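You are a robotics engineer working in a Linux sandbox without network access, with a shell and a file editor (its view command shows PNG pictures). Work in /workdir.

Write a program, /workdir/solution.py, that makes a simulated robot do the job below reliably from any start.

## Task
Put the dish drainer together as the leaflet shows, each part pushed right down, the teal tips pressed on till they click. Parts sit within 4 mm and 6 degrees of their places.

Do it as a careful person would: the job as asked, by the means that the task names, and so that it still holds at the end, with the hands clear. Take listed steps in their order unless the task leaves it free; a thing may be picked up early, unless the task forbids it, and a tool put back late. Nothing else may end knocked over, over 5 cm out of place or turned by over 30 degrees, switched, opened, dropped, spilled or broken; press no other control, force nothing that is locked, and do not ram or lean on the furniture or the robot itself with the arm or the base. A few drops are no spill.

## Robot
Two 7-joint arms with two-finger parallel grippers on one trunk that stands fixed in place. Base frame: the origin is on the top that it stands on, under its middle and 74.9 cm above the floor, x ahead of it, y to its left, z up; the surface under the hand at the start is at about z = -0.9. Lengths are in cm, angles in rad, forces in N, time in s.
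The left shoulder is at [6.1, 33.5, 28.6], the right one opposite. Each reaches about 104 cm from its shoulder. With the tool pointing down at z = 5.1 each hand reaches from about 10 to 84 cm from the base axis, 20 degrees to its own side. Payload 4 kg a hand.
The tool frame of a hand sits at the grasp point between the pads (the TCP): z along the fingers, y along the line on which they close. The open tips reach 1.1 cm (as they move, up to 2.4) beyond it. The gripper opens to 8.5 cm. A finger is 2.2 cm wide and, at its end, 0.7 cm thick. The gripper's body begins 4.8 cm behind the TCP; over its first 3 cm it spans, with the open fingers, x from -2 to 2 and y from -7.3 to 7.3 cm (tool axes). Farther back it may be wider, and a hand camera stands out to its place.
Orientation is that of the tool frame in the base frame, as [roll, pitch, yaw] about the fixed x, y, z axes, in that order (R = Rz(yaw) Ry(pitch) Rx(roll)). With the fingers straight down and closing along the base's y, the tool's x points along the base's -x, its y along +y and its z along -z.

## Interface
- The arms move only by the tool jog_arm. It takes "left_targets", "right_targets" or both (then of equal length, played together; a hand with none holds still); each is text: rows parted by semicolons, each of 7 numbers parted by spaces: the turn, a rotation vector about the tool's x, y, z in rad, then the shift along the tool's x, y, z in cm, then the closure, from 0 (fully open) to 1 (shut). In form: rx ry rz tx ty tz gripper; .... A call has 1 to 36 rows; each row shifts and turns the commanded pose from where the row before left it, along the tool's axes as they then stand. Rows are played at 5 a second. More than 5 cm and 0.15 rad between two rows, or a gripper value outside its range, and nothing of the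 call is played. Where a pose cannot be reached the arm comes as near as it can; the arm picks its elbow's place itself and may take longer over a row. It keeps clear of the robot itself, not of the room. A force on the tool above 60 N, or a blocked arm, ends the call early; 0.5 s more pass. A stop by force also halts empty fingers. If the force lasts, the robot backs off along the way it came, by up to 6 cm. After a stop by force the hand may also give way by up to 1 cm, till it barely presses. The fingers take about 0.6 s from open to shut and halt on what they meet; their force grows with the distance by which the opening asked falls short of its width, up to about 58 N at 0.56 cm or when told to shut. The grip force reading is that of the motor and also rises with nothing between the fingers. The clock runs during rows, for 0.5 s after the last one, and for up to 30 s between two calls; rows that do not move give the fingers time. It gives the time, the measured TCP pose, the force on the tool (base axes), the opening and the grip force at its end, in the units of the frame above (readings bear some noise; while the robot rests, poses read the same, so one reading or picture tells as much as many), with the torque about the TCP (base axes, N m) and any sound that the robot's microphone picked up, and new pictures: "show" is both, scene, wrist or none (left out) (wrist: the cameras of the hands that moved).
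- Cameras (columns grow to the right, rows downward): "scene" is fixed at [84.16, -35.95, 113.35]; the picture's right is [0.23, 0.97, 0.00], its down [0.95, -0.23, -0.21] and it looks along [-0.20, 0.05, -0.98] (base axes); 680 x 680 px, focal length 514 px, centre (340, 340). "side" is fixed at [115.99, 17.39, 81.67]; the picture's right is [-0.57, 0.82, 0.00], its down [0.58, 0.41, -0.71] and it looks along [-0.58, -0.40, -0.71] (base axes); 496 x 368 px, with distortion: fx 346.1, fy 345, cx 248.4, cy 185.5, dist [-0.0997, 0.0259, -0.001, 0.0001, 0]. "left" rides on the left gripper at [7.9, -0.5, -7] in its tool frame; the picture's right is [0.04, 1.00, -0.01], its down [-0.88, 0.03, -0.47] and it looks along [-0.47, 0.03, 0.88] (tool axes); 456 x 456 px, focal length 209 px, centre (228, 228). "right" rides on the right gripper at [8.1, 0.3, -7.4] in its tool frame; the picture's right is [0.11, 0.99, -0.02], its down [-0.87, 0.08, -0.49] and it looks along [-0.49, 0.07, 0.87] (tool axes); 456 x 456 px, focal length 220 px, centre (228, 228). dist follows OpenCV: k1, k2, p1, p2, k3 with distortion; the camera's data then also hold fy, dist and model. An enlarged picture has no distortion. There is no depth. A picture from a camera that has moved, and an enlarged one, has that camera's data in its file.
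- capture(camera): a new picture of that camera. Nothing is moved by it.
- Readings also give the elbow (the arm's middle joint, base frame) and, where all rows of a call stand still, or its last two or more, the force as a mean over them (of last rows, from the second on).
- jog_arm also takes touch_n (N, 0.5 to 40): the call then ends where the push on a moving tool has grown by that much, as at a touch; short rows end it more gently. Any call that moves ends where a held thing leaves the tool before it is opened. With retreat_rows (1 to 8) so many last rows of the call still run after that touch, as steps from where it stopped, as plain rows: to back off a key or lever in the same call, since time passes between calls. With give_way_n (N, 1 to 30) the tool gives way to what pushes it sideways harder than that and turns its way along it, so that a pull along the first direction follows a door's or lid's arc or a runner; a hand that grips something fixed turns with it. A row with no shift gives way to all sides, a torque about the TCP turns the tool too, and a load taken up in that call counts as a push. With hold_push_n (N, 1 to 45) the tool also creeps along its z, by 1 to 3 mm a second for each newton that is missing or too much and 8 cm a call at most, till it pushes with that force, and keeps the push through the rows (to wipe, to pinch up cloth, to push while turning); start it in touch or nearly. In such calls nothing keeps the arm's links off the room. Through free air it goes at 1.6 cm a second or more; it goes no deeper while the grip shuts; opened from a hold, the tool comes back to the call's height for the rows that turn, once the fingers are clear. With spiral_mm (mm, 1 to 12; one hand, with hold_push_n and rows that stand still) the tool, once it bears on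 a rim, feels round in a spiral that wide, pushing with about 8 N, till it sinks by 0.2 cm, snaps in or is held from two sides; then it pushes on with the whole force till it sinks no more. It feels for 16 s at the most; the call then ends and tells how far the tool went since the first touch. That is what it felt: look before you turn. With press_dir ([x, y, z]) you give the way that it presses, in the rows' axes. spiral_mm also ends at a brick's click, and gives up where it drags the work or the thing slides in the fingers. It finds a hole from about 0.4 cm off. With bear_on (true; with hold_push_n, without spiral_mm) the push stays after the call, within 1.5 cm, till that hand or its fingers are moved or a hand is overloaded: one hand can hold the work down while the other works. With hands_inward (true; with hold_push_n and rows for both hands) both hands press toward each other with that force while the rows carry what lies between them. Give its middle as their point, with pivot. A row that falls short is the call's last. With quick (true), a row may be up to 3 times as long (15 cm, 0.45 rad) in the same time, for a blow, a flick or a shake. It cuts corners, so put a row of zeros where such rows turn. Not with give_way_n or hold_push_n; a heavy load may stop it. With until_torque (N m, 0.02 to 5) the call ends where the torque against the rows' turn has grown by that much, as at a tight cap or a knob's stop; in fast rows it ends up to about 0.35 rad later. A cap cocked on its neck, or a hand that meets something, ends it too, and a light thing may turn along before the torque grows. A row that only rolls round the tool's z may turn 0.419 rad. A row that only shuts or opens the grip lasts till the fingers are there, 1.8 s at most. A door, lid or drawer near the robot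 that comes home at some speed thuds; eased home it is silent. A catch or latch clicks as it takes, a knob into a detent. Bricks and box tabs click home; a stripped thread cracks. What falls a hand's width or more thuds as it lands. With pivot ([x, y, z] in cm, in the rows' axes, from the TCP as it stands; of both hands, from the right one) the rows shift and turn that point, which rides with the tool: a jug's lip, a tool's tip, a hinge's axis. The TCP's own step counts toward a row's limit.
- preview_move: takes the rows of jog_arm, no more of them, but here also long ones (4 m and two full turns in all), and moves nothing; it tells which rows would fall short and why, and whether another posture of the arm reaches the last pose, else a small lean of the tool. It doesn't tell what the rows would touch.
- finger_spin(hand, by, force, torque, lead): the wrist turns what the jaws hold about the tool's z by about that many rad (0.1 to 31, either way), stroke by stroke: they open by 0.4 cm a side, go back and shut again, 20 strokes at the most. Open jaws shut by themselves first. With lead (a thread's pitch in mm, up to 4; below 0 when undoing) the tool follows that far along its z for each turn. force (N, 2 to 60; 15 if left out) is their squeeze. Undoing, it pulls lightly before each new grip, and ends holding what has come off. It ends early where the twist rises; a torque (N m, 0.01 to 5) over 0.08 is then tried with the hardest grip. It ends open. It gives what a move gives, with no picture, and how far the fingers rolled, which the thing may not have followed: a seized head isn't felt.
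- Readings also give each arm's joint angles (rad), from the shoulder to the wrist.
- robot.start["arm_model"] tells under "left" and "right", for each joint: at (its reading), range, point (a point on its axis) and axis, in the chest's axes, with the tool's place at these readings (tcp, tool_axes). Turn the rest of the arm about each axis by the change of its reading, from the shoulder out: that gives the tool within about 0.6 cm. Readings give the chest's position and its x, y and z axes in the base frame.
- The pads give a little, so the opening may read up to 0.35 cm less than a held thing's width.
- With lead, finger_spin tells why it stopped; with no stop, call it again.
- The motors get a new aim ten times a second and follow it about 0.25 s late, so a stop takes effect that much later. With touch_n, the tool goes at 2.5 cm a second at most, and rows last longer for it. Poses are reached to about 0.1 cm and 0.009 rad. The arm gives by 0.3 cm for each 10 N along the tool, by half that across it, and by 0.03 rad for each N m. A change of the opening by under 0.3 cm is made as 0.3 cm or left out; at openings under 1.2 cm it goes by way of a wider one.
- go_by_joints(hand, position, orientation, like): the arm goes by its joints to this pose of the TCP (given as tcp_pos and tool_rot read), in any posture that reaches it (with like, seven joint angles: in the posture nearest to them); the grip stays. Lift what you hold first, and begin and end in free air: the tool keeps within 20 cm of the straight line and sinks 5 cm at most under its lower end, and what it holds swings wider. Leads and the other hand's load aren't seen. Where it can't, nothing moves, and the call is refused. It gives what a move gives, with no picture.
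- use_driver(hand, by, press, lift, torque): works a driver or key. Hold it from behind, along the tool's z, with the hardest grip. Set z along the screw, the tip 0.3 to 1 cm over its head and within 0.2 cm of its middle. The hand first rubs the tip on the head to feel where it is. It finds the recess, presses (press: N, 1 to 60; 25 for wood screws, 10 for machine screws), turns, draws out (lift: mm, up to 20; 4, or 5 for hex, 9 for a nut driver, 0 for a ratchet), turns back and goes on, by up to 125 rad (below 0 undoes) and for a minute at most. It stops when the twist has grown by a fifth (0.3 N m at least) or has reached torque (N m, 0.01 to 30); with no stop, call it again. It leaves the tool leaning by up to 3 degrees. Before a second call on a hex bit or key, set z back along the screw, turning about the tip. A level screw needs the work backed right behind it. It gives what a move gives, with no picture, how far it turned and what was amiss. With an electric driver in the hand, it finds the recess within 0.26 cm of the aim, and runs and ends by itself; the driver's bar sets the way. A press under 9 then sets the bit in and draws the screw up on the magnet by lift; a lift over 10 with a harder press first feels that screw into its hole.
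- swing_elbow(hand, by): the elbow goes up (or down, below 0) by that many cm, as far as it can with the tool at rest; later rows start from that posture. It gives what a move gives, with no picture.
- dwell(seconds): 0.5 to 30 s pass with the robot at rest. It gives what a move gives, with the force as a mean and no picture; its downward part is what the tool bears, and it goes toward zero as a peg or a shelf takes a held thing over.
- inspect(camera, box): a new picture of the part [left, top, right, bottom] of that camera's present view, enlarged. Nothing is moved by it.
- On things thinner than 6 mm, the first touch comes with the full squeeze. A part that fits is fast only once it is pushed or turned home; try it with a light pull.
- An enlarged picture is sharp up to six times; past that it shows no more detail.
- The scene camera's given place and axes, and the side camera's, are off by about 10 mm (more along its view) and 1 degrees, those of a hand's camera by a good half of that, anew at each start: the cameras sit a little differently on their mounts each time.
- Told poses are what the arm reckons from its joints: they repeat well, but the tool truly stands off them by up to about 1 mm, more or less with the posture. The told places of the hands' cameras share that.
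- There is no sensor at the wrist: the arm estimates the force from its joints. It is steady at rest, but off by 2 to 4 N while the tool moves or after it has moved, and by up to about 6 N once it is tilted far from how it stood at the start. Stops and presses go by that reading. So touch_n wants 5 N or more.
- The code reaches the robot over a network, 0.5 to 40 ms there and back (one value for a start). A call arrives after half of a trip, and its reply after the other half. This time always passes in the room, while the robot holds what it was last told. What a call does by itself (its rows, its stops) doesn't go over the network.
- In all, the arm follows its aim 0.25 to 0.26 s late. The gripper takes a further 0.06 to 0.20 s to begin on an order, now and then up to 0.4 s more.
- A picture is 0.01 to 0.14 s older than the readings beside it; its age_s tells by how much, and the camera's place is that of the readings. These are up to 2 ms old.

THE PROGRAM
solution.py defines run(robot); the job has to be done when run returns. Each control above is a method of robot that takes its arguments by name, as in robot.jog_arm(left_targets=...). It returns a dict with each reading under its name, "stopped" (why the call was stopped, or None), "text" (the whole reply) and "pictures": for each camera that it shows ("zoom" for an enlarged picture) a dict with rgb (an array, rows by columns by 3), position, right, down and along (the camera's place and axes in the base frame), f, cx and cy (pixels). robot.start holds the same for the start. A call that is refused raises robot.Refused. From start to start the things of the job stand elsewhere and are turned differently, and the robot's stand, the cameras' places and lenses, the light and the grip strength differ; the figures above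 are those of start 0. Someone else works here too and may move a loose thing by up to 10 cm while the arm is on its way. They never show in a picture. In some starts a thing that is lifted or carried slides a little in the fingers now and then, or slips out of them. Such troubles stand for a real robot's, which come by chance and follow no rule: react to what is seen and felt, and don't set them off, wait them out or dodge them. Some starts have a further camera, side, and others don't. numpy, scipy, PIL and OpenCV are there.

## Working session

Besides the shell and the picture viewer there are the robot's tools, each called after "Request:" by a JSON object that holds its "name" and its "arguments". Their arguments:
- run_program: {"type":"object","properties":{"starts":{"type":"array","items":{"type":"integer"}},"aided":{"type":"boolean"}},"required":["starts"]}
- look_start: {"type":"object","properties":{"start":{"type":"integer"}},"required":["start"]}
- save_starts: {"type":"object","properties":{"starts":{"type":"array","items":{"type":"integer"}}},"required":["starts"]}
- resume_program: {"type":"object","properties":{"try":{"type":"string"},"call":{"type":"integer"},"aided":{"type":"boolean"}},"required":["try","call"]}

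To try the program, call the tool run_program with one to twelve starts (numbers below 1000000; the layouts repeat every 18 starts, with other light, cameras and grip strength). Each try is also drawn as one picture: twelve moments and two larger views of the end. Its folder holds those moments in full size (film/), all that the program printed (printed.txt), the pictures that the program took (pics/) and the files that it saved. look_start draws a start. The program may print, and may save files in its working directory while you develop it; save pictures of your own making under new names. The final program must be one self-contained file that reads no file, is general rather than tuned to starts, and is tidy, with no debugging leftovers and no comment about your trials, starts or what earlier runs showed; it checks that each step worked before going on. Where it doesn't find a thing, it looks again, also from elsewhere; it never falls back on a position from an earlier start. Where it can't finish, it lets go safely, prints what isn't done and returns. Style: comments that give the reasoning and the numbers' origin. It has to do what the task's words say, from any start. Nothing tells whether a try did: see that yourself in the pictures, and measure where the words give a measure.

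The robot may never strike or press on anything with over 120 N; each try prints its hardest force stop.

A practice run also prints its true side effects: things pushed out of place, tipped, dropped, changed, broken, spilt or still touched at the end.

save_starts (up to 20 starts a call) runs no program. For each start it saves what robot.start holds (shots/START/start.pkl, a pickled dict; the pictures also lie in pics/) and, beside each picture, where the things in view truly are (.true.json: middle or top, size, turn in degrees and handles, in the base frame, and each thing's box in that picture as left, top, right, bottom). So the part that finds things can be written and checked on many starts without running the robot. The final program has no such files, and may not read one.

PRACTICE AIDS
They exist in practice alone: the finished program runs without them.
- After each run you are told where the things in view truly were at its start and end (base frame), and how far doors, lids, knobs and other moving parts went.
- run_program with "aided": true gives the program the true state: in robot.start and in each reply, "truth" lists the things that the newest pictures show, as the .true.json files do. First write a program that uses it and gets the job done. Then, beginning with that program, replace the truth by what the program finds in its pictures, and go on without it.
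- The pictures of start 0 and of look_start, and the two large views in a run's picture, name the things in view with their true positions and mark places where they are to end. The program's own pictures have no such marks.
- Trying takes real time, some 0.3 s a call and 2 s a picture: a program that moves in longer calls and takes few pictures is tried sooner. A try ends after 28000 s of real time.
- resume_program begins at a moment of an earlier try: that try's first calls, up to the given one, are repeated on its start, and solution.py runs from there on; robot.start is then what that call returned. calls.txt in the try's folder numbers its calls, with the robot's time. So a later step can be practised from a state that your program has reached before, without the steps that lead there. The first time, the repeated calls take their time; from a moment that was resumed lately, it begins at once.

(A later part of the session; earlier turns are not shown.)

```bash
cd /workdir && wc -l src/* && cat src/a_geometry.py src/b_models.py
```

```text
   203 src/a_geometry.py
   129 src/b_models.py
   136 src/c_views.py
   206 src/d_scene.py
   159 src/e_search.py
   343 src/f_robot.py
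   301 src/g_survey.py
   290 src/h_plan.py
   445 src/i_job.py
  2212 total
import collections
import functools
import itertools

import cv2
import numpy as np
from scipy import ndimage
from scipy.spatial.transform import Rotation

# --------------------------------------------------------------------------
# Geometry. Lengths are in cm, angles in rad; a pose is a 4 x 4 matrix.
# --------------------------------------------------------------------------

UP = np.array([0.0, 0.0, 1.0])


def pose(place=(0, 0, 0), turn=(0, 0, 0)):
    """A pose from a place and a rotation vector or matrix."""
    out = np.eye(4)
    turn = np.asarray(turn, float)
    out[:3, :3] = turn if turn.ndim == 2 else cv2.Rodrigues(turn)[0]
    out[:3, 3] = place
    return out


def turned(x=0.0, y=0.0, z=0.0):
    return pose(turn=(x, y, z))


def raised(frame, by):
    return pose((0, 0, by)) @ frame


def about(pivot, move):
    """A move that is given in the axes of a pivot pose."""
    return pivot @ move @ inverse(pivot)


def inverse(frame):
    return pose(-frame[:3, :3].T @ frame[:3, 3], frame[:3, :3].T)


def apply(frame, points):
    return np.asarray(points, float) @ frame[:3, :3].T + frame[:3, 3]


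def turn_of(frame):
    return Rotation.from_matrix(frame[:3, :3]).as_rotvec()


def yaw_of(frame):
    return np.arctan2(frame[1, 0], frame[0, 0])


def tilt_of(frame):
    return np.arccos(np.clip(frame[2, 2], -1, 1))


def wrap(angle):
    return (angle + np.pi) % (2 * np.pi) - np.pi


def length(vectors):
    return np.linalg.norm(vectors, axis=-1)


def unit(vectors):
    return vectors / np.maximum(length(vectors), 1e-9)[..., None]


# How a solid looks. A HOLE is only a dark disc in the solid listed before it;
# a ROUGH solid hides and obstructs, but its edges are too inexact to be fitted.
LIGHT, WOOD, TEAL, BLACK, HOLE, ROUGH = range(6)
TYPICAL_RGB = np.array([(200, 195, 190), (170, 115, 70), (35, 95, 85), (40, 40, 40), (20, 20, 20), (40, 40, 40)])


def box(low, high, look):
    low, high = np.array(low, float), np.array(high, float)
    return (low + high) / 2, np.eye(3), abs(high - low) / 2, False, look


def rod(start, end, radius, look, half_width=None):
    """A cylinder between two points; with half_width, a bar that wide in x."""
    start, end = np.array(start, float), np.array(end, float)
    z = unit(end - start)
    y = unit(np.cross(z, [1, 0, 0] if abs(z[0]) < 0.9 else [0, 1, 0]))
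    half = np.array([half_width or radius, radius, length(end - start) / 2])
    return (start + end) / 2, np.array([np.cross(y, z), y, z]).T, half, half_width is None, look


class Shape:
    """A union of boxes and cylinders."""

    def __init__(self, centre, axes, half, is_round, look):
        self.centre, self.axes, self.half = centre, axes, half
        self.is_round, self.look = is_round, look

    @classmethod
    def of(cls, solids):
        return cls(*(np.array(column) for column in zip(*solids)))

    @classmethod
    def joined(cls, shapes):
        return cls(*(np.concatenate([getattr(s, name) for s in shapes])
                     for name in ("centre", "axes", "half", "is_round", "look")))

    def __len__(self):
        return len(self.look)

    def at(self, frame, scale=1.0):
        return Shape(apply(frame, self.centre * scale), frame[:3, :3] @ self.axes,
                     self.half * scale, self.is_round, self.look)

    def distance(self, points):
        """Signed distance of each point from the shape."""
        local = (points[None] - self.centre[:, None]) @ self.axes
        over = abs(local) - self.half[:, None]
        r = self.is_round
        over[r, :, 0] = np.hypot(local[r, :, 0], local[r, :, 1]) - self.half[r, :1]
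        over[r, :, 1] = -np.inf
        return (length(np.maximum(over, 0)) + np.minimum(over.max(-1), 0)).min(0)

    def corners(self):
        signs = np.array(list(itertools.product((-1, 1), repeat=3)))
        return (self.centre[:, None] + (signs * self.half[:, None]) @ self.axes.transpose(0, 2, 1)).reshape(-1, 3)

    def cast(self, eye, rays):
        """For unit rays from one eye: the first solid met (or -1) and how far off."""
        offset = self.centre - eye
        near = (offset ** 2).sum(1)[:, None] - (offset @ rays.T) ** 2 < (self.half ** 2).sum(1)[:, None]
        solid, ray = np.nonzero(near & (self.look != HOLE)[:, None])
        start = -np.einsum("ni,nij->nj", offset, self.axes)[solid]
        way = np.einsum("ni,nij->nj", rays[ray], self.axes[solid]) + 1e-12
        half, r = self.half[solid], self.is_round[solid]
        enter = (-np.sign(way) * half - start) / way
        leave = (np.sign(way) * half - start) / way
        a = (way[r, :2] ** 2).sum(1)
        b = (way[r, :2] * start[r, :2]).sum(1)
        square = b * b - a * ((start[r, :2] ** 2).sum(1) - half[r, 0] ** 2)
        root = np.sign(square) * np.sqrt(abs(square))  # a miss gives an empty span
        enter[r, :2], leave[r, :2] = ((-b - root) / a)[:, None], ((-b + root) / a)[:, None]
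        enter, leave = enter.max(1), leave.min(1)
        hit = (enter < leave) & (enter > 0.5)  # a camera does not see its own housing
        depth = np.full((len(self), len(rays)), np.inf)
        depth[solid[hit], ray[hit]] = enter[hit]
        return np.where(np.isfinite(depth.min(0)), depth.argmin(0), -1), depth.min(0)

    def outline(self, eye, step):
        """Points on the edges that face the eye, about step apart.

        Returns for each: solid, place, tangent, the way off its face, and that face's normal.
        """
        rows = []
        for i, (centre, axes, half) in enumerate(zip(self.centre, self.axes, self.half)):
            edges = _rod_edges if self.is_round[i] else _box_edges
            for edge in edges((eye - centre) @ axes, half, step, self.look[i] == HOLE):
                place, *ways = (np.broadcast_to(v, edge[0].shape) @ axes.T for v in edge)
                rows.append((np.full(len(place), i), place + centre, *ways))
        return [np.concatenate(column) for column in zip(*rows)]

    def skin(self, step):
        """Balls (x, y, z, radius), about step apart, that stand for the shape's surface."""
        balls = []
        for i in np.nonzero(self.look != HOLE)[0]:
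            half = self.half[i]
            radius = half[0] if self.is_round[i] else min(half.min(), step / 2)
            inner = np.maximum(half - radius, 0)
            grid = np.array(list(itertools.product(
                *(np.linspace(-h, h, 1 + int(np.ceil(2 * h / step))) for h in inner))))
            grid = grid[(abs(grid) >= inner - 1e-9).any(1)]
            balls.append(np.c_[grid @ self.axes[i].T + self.centre[i], np.full(len(grid), radius)])
        return np.concatenate(balls)


def _spread(half, step):
    count = max(1, int(2 * half / step))
    return ((np.arange(count) + 0.5) / count * 2 - 1)[:, None] * half


def _box_edges(eye, half, step, _):
    axis = np.eye(3)
    for k, s, t in itertools.product(range(3), (-1, 1), (-1, 1)):
        first, second = s * axis[(k + 1) % 3], t * axis[(k + 2) % 3]
        for face, other in ((first, second), (second, first)):
            if eye @ face > half @ abs(face):
                yield (first + second) * half + _spread(half[k], step) * axis[k], axis[k], other, face


def _rod_edges(eye, half, step, rim_only):
    radius, count = half[0], max(8, int(2 * np.pi * half[0] / step))
    angle = np.arange(count) * 2 * np.pi / count
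    radial = np.c_[np.cos(angle), np.sin(angle), np.zeros(count)]
    for cap in (UP,) if rim_only else (UP, -UP):
        if eye @ cap > half[2]:
            yield radial * radius + cap * half[2], np.cross(UP, radial), radial, cap
        elif not rim_only:
            front = radial[radial @ eye > radius]
            yield front * radius + cap * half[2], np.cross(UP, front), cap, front
    if length(eye[:2]) > radius and not rim_only:
        for side in (-1, 1):
            a = np.arctan2(eye[1], eye[0]) + side * np.arccos(radius / length(eye[:2]))
            out = np.array([np.cos(a), np.sin(a), 0])
            yield out * radius + _spread(half[2], step) * UP, UP, out, out


# --------------------------------------------------------------------------
# The kit and the hand. The measures were taken from enlarged pictures and are
# given for a base 30 cm long; the whole kit shares one scale, found at run time.
# Each thing's origin is in the middle of its foot, with z up.
# --------------------------------------------------------------------------

FLOOR = 1.4                                         # the base's inner floor, which all parts stand on
HOOP_XS = [-12.8 + 2.8 * i for i in range(6)]       # its six pairs of hoop sockets
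HOOP_Y, HOOP_SPAN, WIRE = 3.0, 4.0, 0.4             # their middle line, half span and the wire's radius
PEG_XS, PEG_Y = [-12.0 + 5.5 * i for i in range(4)], -6.6
SEAT_X, SEAT_Y = 10.0, 3.0                          # the frame that takes the holder
HOLDER_FLOOR, PEG_SHOULDER, TRAY_FLOOR = 0.4, 8.5, 0.5
HEIGHT = {"low hoop": 6.9, "tall hoop": 10.4, "holder": 8.5, "divider": 10.55, "peg": 9.35, "tip": 1.8}

KIT = {"holder": 1, "tall hoop": 3, "low hoop": 3, "divider": 1, "peg": 4, "tip": 4}    # most telling first
TRAYS = ("hoop tray", "peg tray")
FLAT_KINDS = ("base", *TRAYS)
TEAL_KINDS = ("holder", "low hoop", "tip")
ROUND_KINDS = ("peg", "tip")


def _socket(x, y, foot, top, bore, outer, look):
    """A sleeve; its dark bore begins under a chamfer 1.2 mm deep."""
    return [rod((x, y, foot), (x, y, top), outer, look), rod((x, y, foot), (x, y, top - 0.12), bore, HOLE)]


def _walls(x, y, half_x, half_y, thick, foot, top, look):
    return [wall for s in (-1, 1) for wall in (
        box((x - half_x, y + s * half_y, foot), (x + half_x, y + s * (half_y - thick), top), look),
        box((x + s * half_x, y - half_y + thick, foot), (x + s * (half_x - thick), y + half_y - thick, top), look))]


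def _base():
    solids = [box((-15, -10, 0), (15, 10, FLOOR), LIGHT)]
    solids += _walls(0, 0, 14.97, 9.97, 0.4, FLOOR, 1.87, LIGHT)
    solids += _walls(SEAT_X, SEAT_Y, 3.15, 4.85, 0.28, FLOOR, 2.56, LIGHT)
    for x, side in itertools.product(HOOP_XS, (-1, 1)):
        solids += _socket(x, HOOP_Y + side * HOOP_SPAN, FLOOR, 3.0, 0.42, 0.8, LIGHT)
    for x in PEG_XS:
        solids += _socket(x, PEG_Y, FLOOR, 3.2, 0.62, 1.0, LIGHT)
    return solids


def _tray():
    return [box((-10.4, -11.2, 0), (10.4, 11.2, TRAY_FLOOR), WOOD), *_walls(0, 0, 10.6, 11.37, 0.47, 0, 1.42, WOOD)]


def _hoop_tray():
    return _tray() + [solid for x in (-6.22, 0, 6.22) for y in (-9.32, -1.32, 1.32, 9.32)
                      for solid in _socket(x, y, TRAY_FLOOR, 2.2, 0.4, 0.8, WOOD)]


def _peg_tray():
    stand = _walls(5.53, -7.0, 3.05, 0.67, 0.42, TRAY_FLOOR, 2.35, WOOD)
    return _tray() + stand + [solid for y in (-7.5, -2.5, 2.5, 7.5)
                              for solid in _socket(-7.03, y, TRAY_FLOOR, 2.15, 0.62, 1.02, WOOD)]


def _hoop(height, look):
    bend, angle = 1.6, np.linspace(0, np.pi / 2, 5)
    corner = np.c_[HOOP_SPAN - bend + bend * np.cos(angle), 0 * angle, height - WIRE - bend + bend * np.sin(angle)]
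    line = np.r_[[[HOOP_SPAN, 0, 0]], corner, corner[::-1] * [-1, 1, 1], [[-HOOP_SPAN, 0, 0]]]
    return [rod(start, end, WIRE, look) for start, end in zip(line, line[1:])]


def _holder():
    ribs = [box((s * 2.52, t * 0.26, HOLDER_FLOOR), (s * 2.12, t * 0.53, 7.83), TEAL)
            for s in (-1, 1) for t in (-1, 1)]
    return (_walls(0, 0, 2.8, 4.5, 0.28, 0, HEIGHT["holder"], TEAL) + ribs
            + [box((-2.52, -4.22, 0), (2.52, 4.22, HOLDER_FLOOR), TEAL)])


SHAPES = {kind: Shape.of(solids) for kind, solids in {
    "base": _base(),
    "hoop tray": _hoop_tray(),
    "peg tray": _peg_tray(),
    "low hoop": _hoop(HEIGHT["low hoop"], TEAL),
    "tall hoop": _hoop(HEIGHT["tall hoop"], BLACK),
    "holder": _holder(),
    "divider": [box((-2.45, -0.2, 0), (2.45, 0.2, 8.2), BLACK),
                box((-1.37, -0.2, 8.2), (1.37, 0.2, HEIGHT["divider"]), BLACK)],
    "peg": [rod((0, 0, 0), (0, 0, PEG_SHOULDER), 0.6, BLACK),
            rod((0, 0, PEG_SHOULDER), (0, 0, HEIGHT["peg"]), 0.39, BLACK)],
    "tip": [rod((0, 0, 0), (0, 0, 1.4), 0.85, TEAL), rod((0, 0, 0.85), (0, 0, 0.05), 0.45, HOLE),
            rod((0, 0, 1.4), (0, 0, HEIGHT["tip"]), 0.5, TEAL)],
    # The wide open finger tips in the tool frame: black rubber on a grey plate.
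    "pads": [box((-1.1, s * inner, -2.64), (1.1, s * outer, 1.11), look)
             for s in (-1, 1) for inner, outer, look in ((4.265, 4.465, BLACK), (4.465, 5.0, LIGHT))],
}.items()}


def finger_reach(opening):
    """How far the finger tips stand beyond the TCP: they swing on links 5.75 cm long."""
    return np.sqrt(5.75 ** 2 - (opening / 2 - 0.57) ** 2) - 3.3


def hand_shape(opening, camera):
    """Gripper, cameras and wrist in the tool frame; camera is the hand camera's pose in it."""
    pad, tip = opening / 2, finger_reach(opening)
    swing = np.arcsin(3.7 / 5.75) - np.arcsin((pad - 0.57) / 5.75)
    knuckle = np.array([0, pad + 0.75, tip - 4.45])
    outer = knuckle + [0, 1.8, -0.65]
    crank = apply(pose((0, 3.06, -8.35), (swing, 0, 0)), [0, 3.15, -0.41])
    solids = []
    for s in (np.array([1, 1, 1]), np.array([1, -1, 1])):
        solids += [box(s * [-1.1, pad, tip - 3.75], s * [1.1, pad + 0.8, tip], ROUGH),
                   box(s * [-0.8, pad + 0.5, tip - 4.4], s * [0.8, pad + 1.45, tip - 0.6], ROUGH),
                   rod(s * [0, 1.32, -7.75], s * (knuckle + [0, 0, 0.5]), 0.65, ROUGH, 1.95),
                   rod(s * knuckle, s * (outer + [0, 0.5, -0.2]), 0.65, ROUGH, 1.5),
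                   rod(s * outer, s * (crank + 0.12 * (crank - outer)), 0.65, ROUGH, 1.6)]
    housing = apply(camera, [[0, 0, -0.2], [0, 0, -3.2]])
    return Shape.of(solids + [
        box((-1.6, -2.8, -8.5), (1.6, 2.8, -4.8), ROUGH),           # palm
        rod((0, 0, -8.3), (0, 0, -31), 3.9, ROUGH),                 # body and wrist
        rod(*housing, 1.6, ROUGH, 1.6),
        rod(housing[1], (3, 0, -11), 0.8, ROUGH),                   # the camera's bracket
        box((3, -4.8, -15.8), (8.2, 4.8, -12), ROUGH),              # sensor head above it
        box((-5.7, -2.5, -10.5), (-3, 2.5, -6.4), ROUGH)])          # box on the far side


class Thing:
    """A part of the kit, the base or a tray, where it is believed to be."""

    def __init__(self, kind, frame):
        self.kind, self.frame = kind, frame
        self.hand = None    # while a hand holds it, frame is relative to that hand's tool
        self.place = None   # the Place it sits in, once it is fitted
```

```bash
cd /workdir && cat src/c_views.py src/d_scene.py
```

```text
# --------------------------------------------------------------------------
# Pictures, and fitting a shape to the edges in them.
# --------------------------------------------------------------------------

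class View:
    """A picture with its camera.

    mounts maps each camera to the correction of its told pose. All views share it, so a
    better calibration also improves the pictures taken before.
    """

    def __init__(self, picture, camera, mounts, tools, robot):
        self.rgb = cv2.GaussianBlur(np.asarray(picture["rgb"], np.float32), (0, 0), 0.8)
        self.grain = np.median(abs(self.rgb[:, 3:] - self.rgb[:, :-3]))     # most of a picture is plain
        axes = np.array([picture["right"], picture["down"], picture["along"]], float).T
        self.told = pose(picture["position"], Rotation.from_matrix(axes).as_matrix())
        self.f, self.middle = picture["f"], np.array([picture["cx"], picture["cy"]], float)
        self.camera, self.mounts = camera, mounts
        self.tools, self.robot = tools, robot   # the tools' poses and the robot's shape at that time
        self.station = None     # pictures taken from one spot share it, and a small shift of their own
        self.shift = np.eye(4)

    @property
    def frame(self):
        return self.told @ self.mounts[self.camera] @ self.shift

    @property
    def eye(self):
        return self.frame[:3, 3]

    def project(self, points):
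        """Array coordinates (column, row) of points; a pixel's middle is at +0.5."""
        local = apply(inverse(self.frame), points)
        return local[..., :2] / np.maximum(local[..., 2:], 1e-3) * self.f + self.middle - 0.5

    def rays(self, pixels):
        flat = (pixels + 0.5 - self.middle) / self.f
        return unit(np.c_[flat, np.ones(len(flat))] @ self.frame[:3, :3].T)

    def pixel_at(self, points):
        """What a pixel spans at these points, in cm."""
        return np.median(length(points - self.eye)) / self.f

    def holds(self, pixels, margin=0):
        return ((pixels >= margin) & (pixels <= np.array(self.rgb.shape[1::-1]) - 1 - margin)).all(-1)

    def sample(self, pixels):
        """The colours at a 2-D array of pixels."""
        return cv2.remap(self.rgb, pixels.astype(np.float32), None, cv2.INTER_LINEAR, borderMode=cv2.BORDER_REPLICATE)

    def log_rgb(self):
        """Log colours, in which shade is only an offset; NaN where the robot is in the way."""
        rows, columns = self.rgb.shape[:2]
        grid = (np.indices((60, 60)).reshape(2, -1).T[:, ::-1] + 0.5) * [columns / 60, rows / 60]
        hidden = (self.robot.cast(self.eye, self.rays(grid))[0] >= 0).reshape(60, 60)
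        hidden = cv2.resize(ndimage.binary_dilation(hidden).astype(np.uint8), (columns, rows))
        return np.where(hidden[..., None], np.float32("nan"), np.log(self.rgb + 10))


def _edge_mixes():
    """For each pair of looks, the mix of colours in which they differ most, and which way."""
    change = np.log(TYPICAL_RGB[None] / TYPICAL_RGB[:, None]) - [0, 1e-3, 0]
    mix = np.eye(3)[abs(change).argmax(-1)]
    # Teal in shade is darker than black in the light, so these two are told apart by hue.
    mix[TEAL, BLACK] = mix[BLACK, TEAL] = (-1, 1, 0)
    return mix, np.sign((mix * change).sum(-1))


EDGE_MIX, EDGE_SIGN = _edge_mixes()


class Edges:
    """The edges of a placed shape that should show from an eye, and where a view does show them."""

    def __init__(self, shape, others, eye, step, view=None):
        solid, place, tangent, off_face, normal = shape.outline(eye, step)
        keep = (shape.look[solid] != ROUGH) & (view.holds(view.project(place), 5) if view else True)
        solid, place, tangent, off_face, normal = (a[keep] for a in (solid, place, tangent, off_face, normal))
        out = unit(np.cross(tangent, place - eye))
        out *= np.sign((out * off_face).sum(1))[:, None]

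        # A ray just inside an edge tells whether it is in sight, one just outside what lies behind it.
        scene = Shape.joined([shape, *others])
        inner, _ = scene.cast(eye, unit(place - 0.03 * out - eye))
        past = unit(place + 0.06 * out - eye)
        outer, depth = scene.cast(eye, past)
        look, behind = shape.look[solid], np.where(outer < 0, LIGHT, scene.look[outer])
        seen = inner == solid - (look == HOLE)
        drop = place[:, 2] - (eye[2] + np.minimum(depth, 1e4) * past[:, 2])
        free = (depth > length(place - eye) - 0.1) & (behind != ROUGH)
        # Within one colour only the rim of an upward face shows, as the light comes from above.
        rim = (look == behind) & (normal[:, 2] > 0.99) & (drop > 0.02) & (look != BLACK)
        keep = seen & ((look == HOLE) | rim | (free & (look != behind) & (look != LIGHT)))

        self.mix, self.sign = EDGE_MIX[look[keep], behind[keep]], EDGE_SIGN[look[keep], behind[keep]]
        self.place, self.tangent, self.out = place[keep], tangent[keep], out[keep]
        self.faint = np.where(rim[keep], 0.04, 0.10)[:, None]   # the contrast that counts as half clear
        self.view, self.solid = view, solid[keep]

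    def __len__(self):
        return len(self.place)

    def slope(self, frame):
        """How far each edge moves outward per unit shift along, and turn about, a frame's axes."""
        return np.c_[self.out @ frame[:3, :3], np.cross(self.place - frame[:3, 3], self.out) @ frame[:3, :3]]

    def scan(self, reach):
        """Contrast across each edge, out to reach cm either way. Returns offsets and contrasts."""
        view = self.view
        at = view.project(self.place)
        along = unit(view.project(self.place + 0.01 * self.tangent) - at)
        across = (view.project(self.place + 0.01 * self.out) - at) / 0.01
        across -= (across * along).sum(1)[:, None] * along
        pitch = 0.7 / np.median(length(across))  # cm for 0.7 px
        count = int(reach / pitch) + 4
        offsets = np.arange(-count, count + 1) * pitch
        line = at[:, None] + offsets[:, None] * across[:, None]
        profile = sum(view.sample(line + k * along[:, None]) for k in (-2, 0, 2)) / 3
        profile = np.einsum("npc,nc->np", profile, self.mix)
        rise = (profile[:, 4:] - profile[:, :-4]) * self.sign[:, None] - view.grain
        # Contrast relative to the brightness nearby, so that shade and sun count alike.
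        level = ndimage.maximum_filter1d(abs(profile), 15, axis=1)[:, 2:-2] + 15
        return offsets[2:-2], rise / level * view.holds(line[:, 2:-2], 2)

    def measure(self, reach):
        """How far out each edge truly lies (cm), and how clear it is (0 to 1)."""
        offsets, contrast = self.scan(reach)
        left, here, right = contrast[:, :-2], contrast[:, 1:-1], contrast[:, 2:]
        clear = np.where((here > left) & (here >= right) & (here > self.faint / 2), here / (abs(here) + self.faint), 0)
        best = (clear * np.exp(-(offsets[1:-1] / max(reach, offsets[-2])) ** 2)).argmax(1)
        left, here, right, clear = (a[np.arange(len(best)), best] for a in (left, here, right, clear))
        between = 0.5 * (right - left) / np.maximum(2 * here - left - right, 1e-6)
        return offsets[1 + best] + np.clip(between, -1, 1) * (offsets[1] - offsets[0]), clear


# --------------------------------------------------------------------------
# What is believed about the table, and how pictures correct it.
# --------------------------------------------------------------------------

FROM_GUESS = [0.6, 0.5, 0.4, 0.3, 0.2, 0.1]     # edge search ranges, round by round
FROM_NEAR = [0.3, 0.2, 0.12, 0.08]


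def leeway(across, up, tilt, yaw, pivot=None):
    """How far a pose may be off: six deviations, in the axes of a pivot given relative to the thing."""
    return np.array([across, across, up, tilt, tilt, yaw]), np.eye(4) if pivot is None else pivot


def evidence(share, count):
    """How much a fit speaks for a pose: edges found count for it, edges missed against it."""
    return count * (share - 0.5)


class Scene:
    def __init__(self):
        self.things = []
        self.scale = 1.0
        self.mounts = {camera: np.eye(4) for camera in ("left", "right")}
        self.brackets = {}  # each hand camera's told pose in its tool frame

    def all(self, *kinds):
        return [thing for thing in self.things if thing.kind in kinds]

    @property
    def base(self):
        return self.all("base")[0]

    @property
    def table(self):
        return self.base.frame[2, 3]

    def loose(self, *kinds):
        return [part for part in self.all(*kinds or KIT) if not part.place and not part.hand]

    def middle(self, kind):
        """A part's middle, as a pose in its own frame."""
        return pose((0, 0, HEIGHT[kind] * self.scale / 2))

    def floor(self, points):
        """The height of the table, or of a tray's or the base's floor, under each point."""
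        heights = np.full(len(points), self.table)
        for flat in self.all(*FLAT_KINDS):
            half = self.shape(flat).half[0]
            heights[(abs(apply(inverse(flat.frame), points)[:, :2]) < half[:2]).all(1)] += 2 * half[2]
        return heights

    def above_floor(self, thing):
        balls = self.balls([thing], 0.4)
        return (balls[:, 2] - balls[:, 3] - self.floor(balls[:, :3])).min()

    def leaflet_top(self, points):
        """How high the leaflet may stand at each point.

        It is propped up between the robot and the base, 42 cm wide, and leans back by 30 degrees
        to a height of 26 cm. The bounds leave it 8 cm of play to either side.
        """
        back, aside = (self.base.frame[:2, 3] - points[:, :2]).T
        return self.table + np.minimum(np.minimum(1.75 * (back - 9), 26), 6 * (34 - abs(aside)))

    def put(self, thing, frame, staying=()):
        """Give a thing a new pose; the base takes its fitted parts along."""
        for part in self.things:
            if part.place and thing in self.all("base") and part not in staying:
                part.frame = frame @ inverse(thing.frame) @ part.frame
        thing.frame = pose(frame[:3, 3], turn_of(frame))     # or rounding errors would compound from fit to fit

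    def balls(self, things, step):
        return np.concatenate([np.zeros((0, 4))] + [self.shape(thing).skin(step) for thing in things])

    def overlap(self, thing):
        """The share of a thing that would lie within other things."""
        others = Shape.joined([self.shape(t) for t in self.things if t is not thing and not t.hand])
        balls = self.balls([thing], 1.0)
        return np.mean(others.distance(balls[:, :3]) < np.maximum(0.3 * balls[:, 3], balls[:, 3] - 0.3))

    def hand(self, side, opening):
        return hand_shape(opening, self.brackets[side] @ self.mounts[side])

    @staticmethod
    def frame_in(thing, view):
        return view.tools[thing.hand] @ thing.frame if thing.hand else thing.frame

    def shape(self, thing, frame=None):
        scale = 1.0 if thing.kind == "pads" else self.scale
        return SHAPES[thing.kind].at(thing.frame if frame is None else frame, scale)

    def edges(self, thing, view):
        shapes = [self.shape(t, self.frame_in(t, view)) for t in [thing] + [t for t in self.things if t is not thing]]
        step = max(5 * view.pixel_at(shapes[0].centre), 0.15)
        return Edges(shapes[0], shapes[1:] + [view.robot] * (thing.kind != "pads"), view.eye, step, view)

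    def fit(self, free, views, reaches, sway=0.0, mount=None, scale=False, hunt=()):
        """Move things until their edges lie on those in the views (robust least squares).

        free maps each thing to its leeway, or to None if it only serves as a reference.
        reaches are the distances, round by round, out to which edges are sought.
        sway lets each camera station but the first shift by about that much: the arms'
        own reckoning is off by a millimetre. mount is (camera, deviations), to calibrate it.
        The things in hunt are first tried all over their leeway.
        Returns for each thing the share of its edges that were found, and their number.
        """
        deviations = {thing: spec[0] for thing, spec in free.items() if spec}
        if sway:
            deviations.update({view.station: np.repeat([sway, sway / 100], 3) for view in views
                               if mount or view.station != views[0].station})
        if mount:
            deviations["mount"] = mount[1]
        if scale:
            deviations["scale"] = np.full(6, 0.03)
        column = {key: slice(6 * i, 6 * i + 6) for i, key in enumerate(deviations)}
        prior = np.concatenate([[], *deviations.values()]) ** -2.0
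        total = np.zeros(len(prior))
        # A camera's corrections count from its told pose, a thing's from where it was believed to be.
        so_far = {view.station: view.shift for view in views} | ({"mount": self.mounts[mount[0]]} if mount else {})
        for key in so_far.keys() & column.keys():
            total[column[key]] = np.r_[so_far[key][:3, 3], turn_of(so_far[key])]

        def advance(key, step):
            total[column[key]] += step
            move = pose(*step.reshape(2, 3))
            if key == "scale":
                self.scale *= 1 + step[0]
            elif key == "mount":
                self.mounts[mount[0]] = self.mounts[mount[0]] @ move
            elif key in free:
                self.put(key, key.frame @ about(free[key][1], move), free)
            for view in views:
                if view.station == key:
                    view.shift = view.shift @ move

        for thing in hunt:
            advance(thing, self.best_step(thing, free[thing], views))
        for reach in reaches:
            matrix, vector = np.diag(prior), -prior * total
            for view, (thing, spec) in itertools.product(views, free.items()):
                edges = self.edges(thing, view)
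                if len(edges) < 6:
                    continue
                miss, clear = edges.measure(reach)
                # Neighbouring points err alike, so a picture counts as 40 points at most.
                weight = (clear / (1 + (miss / (0.3 * reach + 0.5 * view.pixel_at(edges.place))) ** 2)
                          / (0.01 + 0.1 * reach) ** 2 / max(1, len(edges) / 40))
                slope = np.zeros((len(edges), len(prior)))
                frame = self.frame_in(thing, view)
                if spec:
                    slope[:, column[thing]] = edges.slope(frame @ spec[1])
                if view.station in column:
                    slope[:, column[view.station]] = -edges.slope(view.frame)
                if mount and view.camera == mount[0]:
                    slope[:, column["mount"]] = -edges.slope(view.frame)
                if scale and spec:
                    slope[:, column["scale"].start] = ((edges.place - frame[:3, 3]) * edges.out).sum(1)
                matrix += slope.T @ (slope * weight[:, None])
                vector += slope.T @ (miss * weight)
            steps = np.linalg.solve(matrix, vector)
            for key, part in column.items():
                advance(key, steps[part])
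        return {thing: self.match(thing, views) for thing in free}

    def best_step(self, thing, spec, views, reach=2.0, cell=0.04):
        """The shift and turn within a leeway that puts most of a thing's edges on clear ones.

        Glints and shadows add false edges, on which a plain fit can catch. So many steps are
        drawn at random, and the best of them are scattered afresh ever more narrowly.
        """
        grid = np.arange(-reach, reach, cell)
        slopes, clears = [np.zeros((1, 6))], [np.zeros((1, len(grid)))]
        for view in views:
            edges = self.edges(thing, view)
            if len(edges):
                offsets, contrast = edges.scan(reach + 0.1)
                contrast = np.maximum(contrast[:, np.searchsorted(offsets, grid - (offsets[1] - offsets[0]) / 2)], 0)
                slopes.append(edges.slope(self.frame_in(thing, view) @ spec[1]))
                clears.append(contrast ** 2 / (contrast ** 2 + edges.faint ** 2))
        every = 1 + sum(map(len, slopes)) // 400
        slope, clear = np.concatenate(slopes)[::every], np.concatenate(clears)[::every]
        random, steps = np.random.default_rng(0), np.zeros((50, 6))
        for scatter, blur in ((1, 0.15), (0.35, 0.1), (0.15, 0.06)):
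            steps = np.r_[steps, steps.repeat(40, 0) + random.normal(0, scatter, (2000, 6)) * spec[0]]
            table = ndimage.gaussian_filter1d(ndimage.maximum_filter1d(clear, 3), blur / cell)
            cells = np.clip(np.round((steps @ slope.T + reach) / cell).astype(int), 0, len(grid) - 1)
            score = table[np.arange(len(slope)), cells].mean(1) - 0.005 * ((steps / spec[0]) ** 2).sum(1)
            steps = steps[np.argsort(-score)[:50]]
        return steps[0]

    def locate(self, thing, spec, views):
        """Hunt for one thing and fit it. Returns the share of its edges found, and their number."""
        return self.fit({thing: spec}, views, FROM_NEAR, hunt=[thing])[thing]

    def match(self, thing, views):
        """The share of a thing's edges that the views show within a millimetre, and their number."""
        found = [np.zeros(0)]
        for view in views:
            edges = self.edges(thing, view)
            if len(edges):
                miss, clear = edges.measure(0.2)
                found.append((clear > 0.4) & (abs(miss) < max(0.1, 0.8 * view.pixel_at(edges.place))))
        found = np.concatenate(found)
        return found.sum() / max(len(found), 1), len(found)
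```

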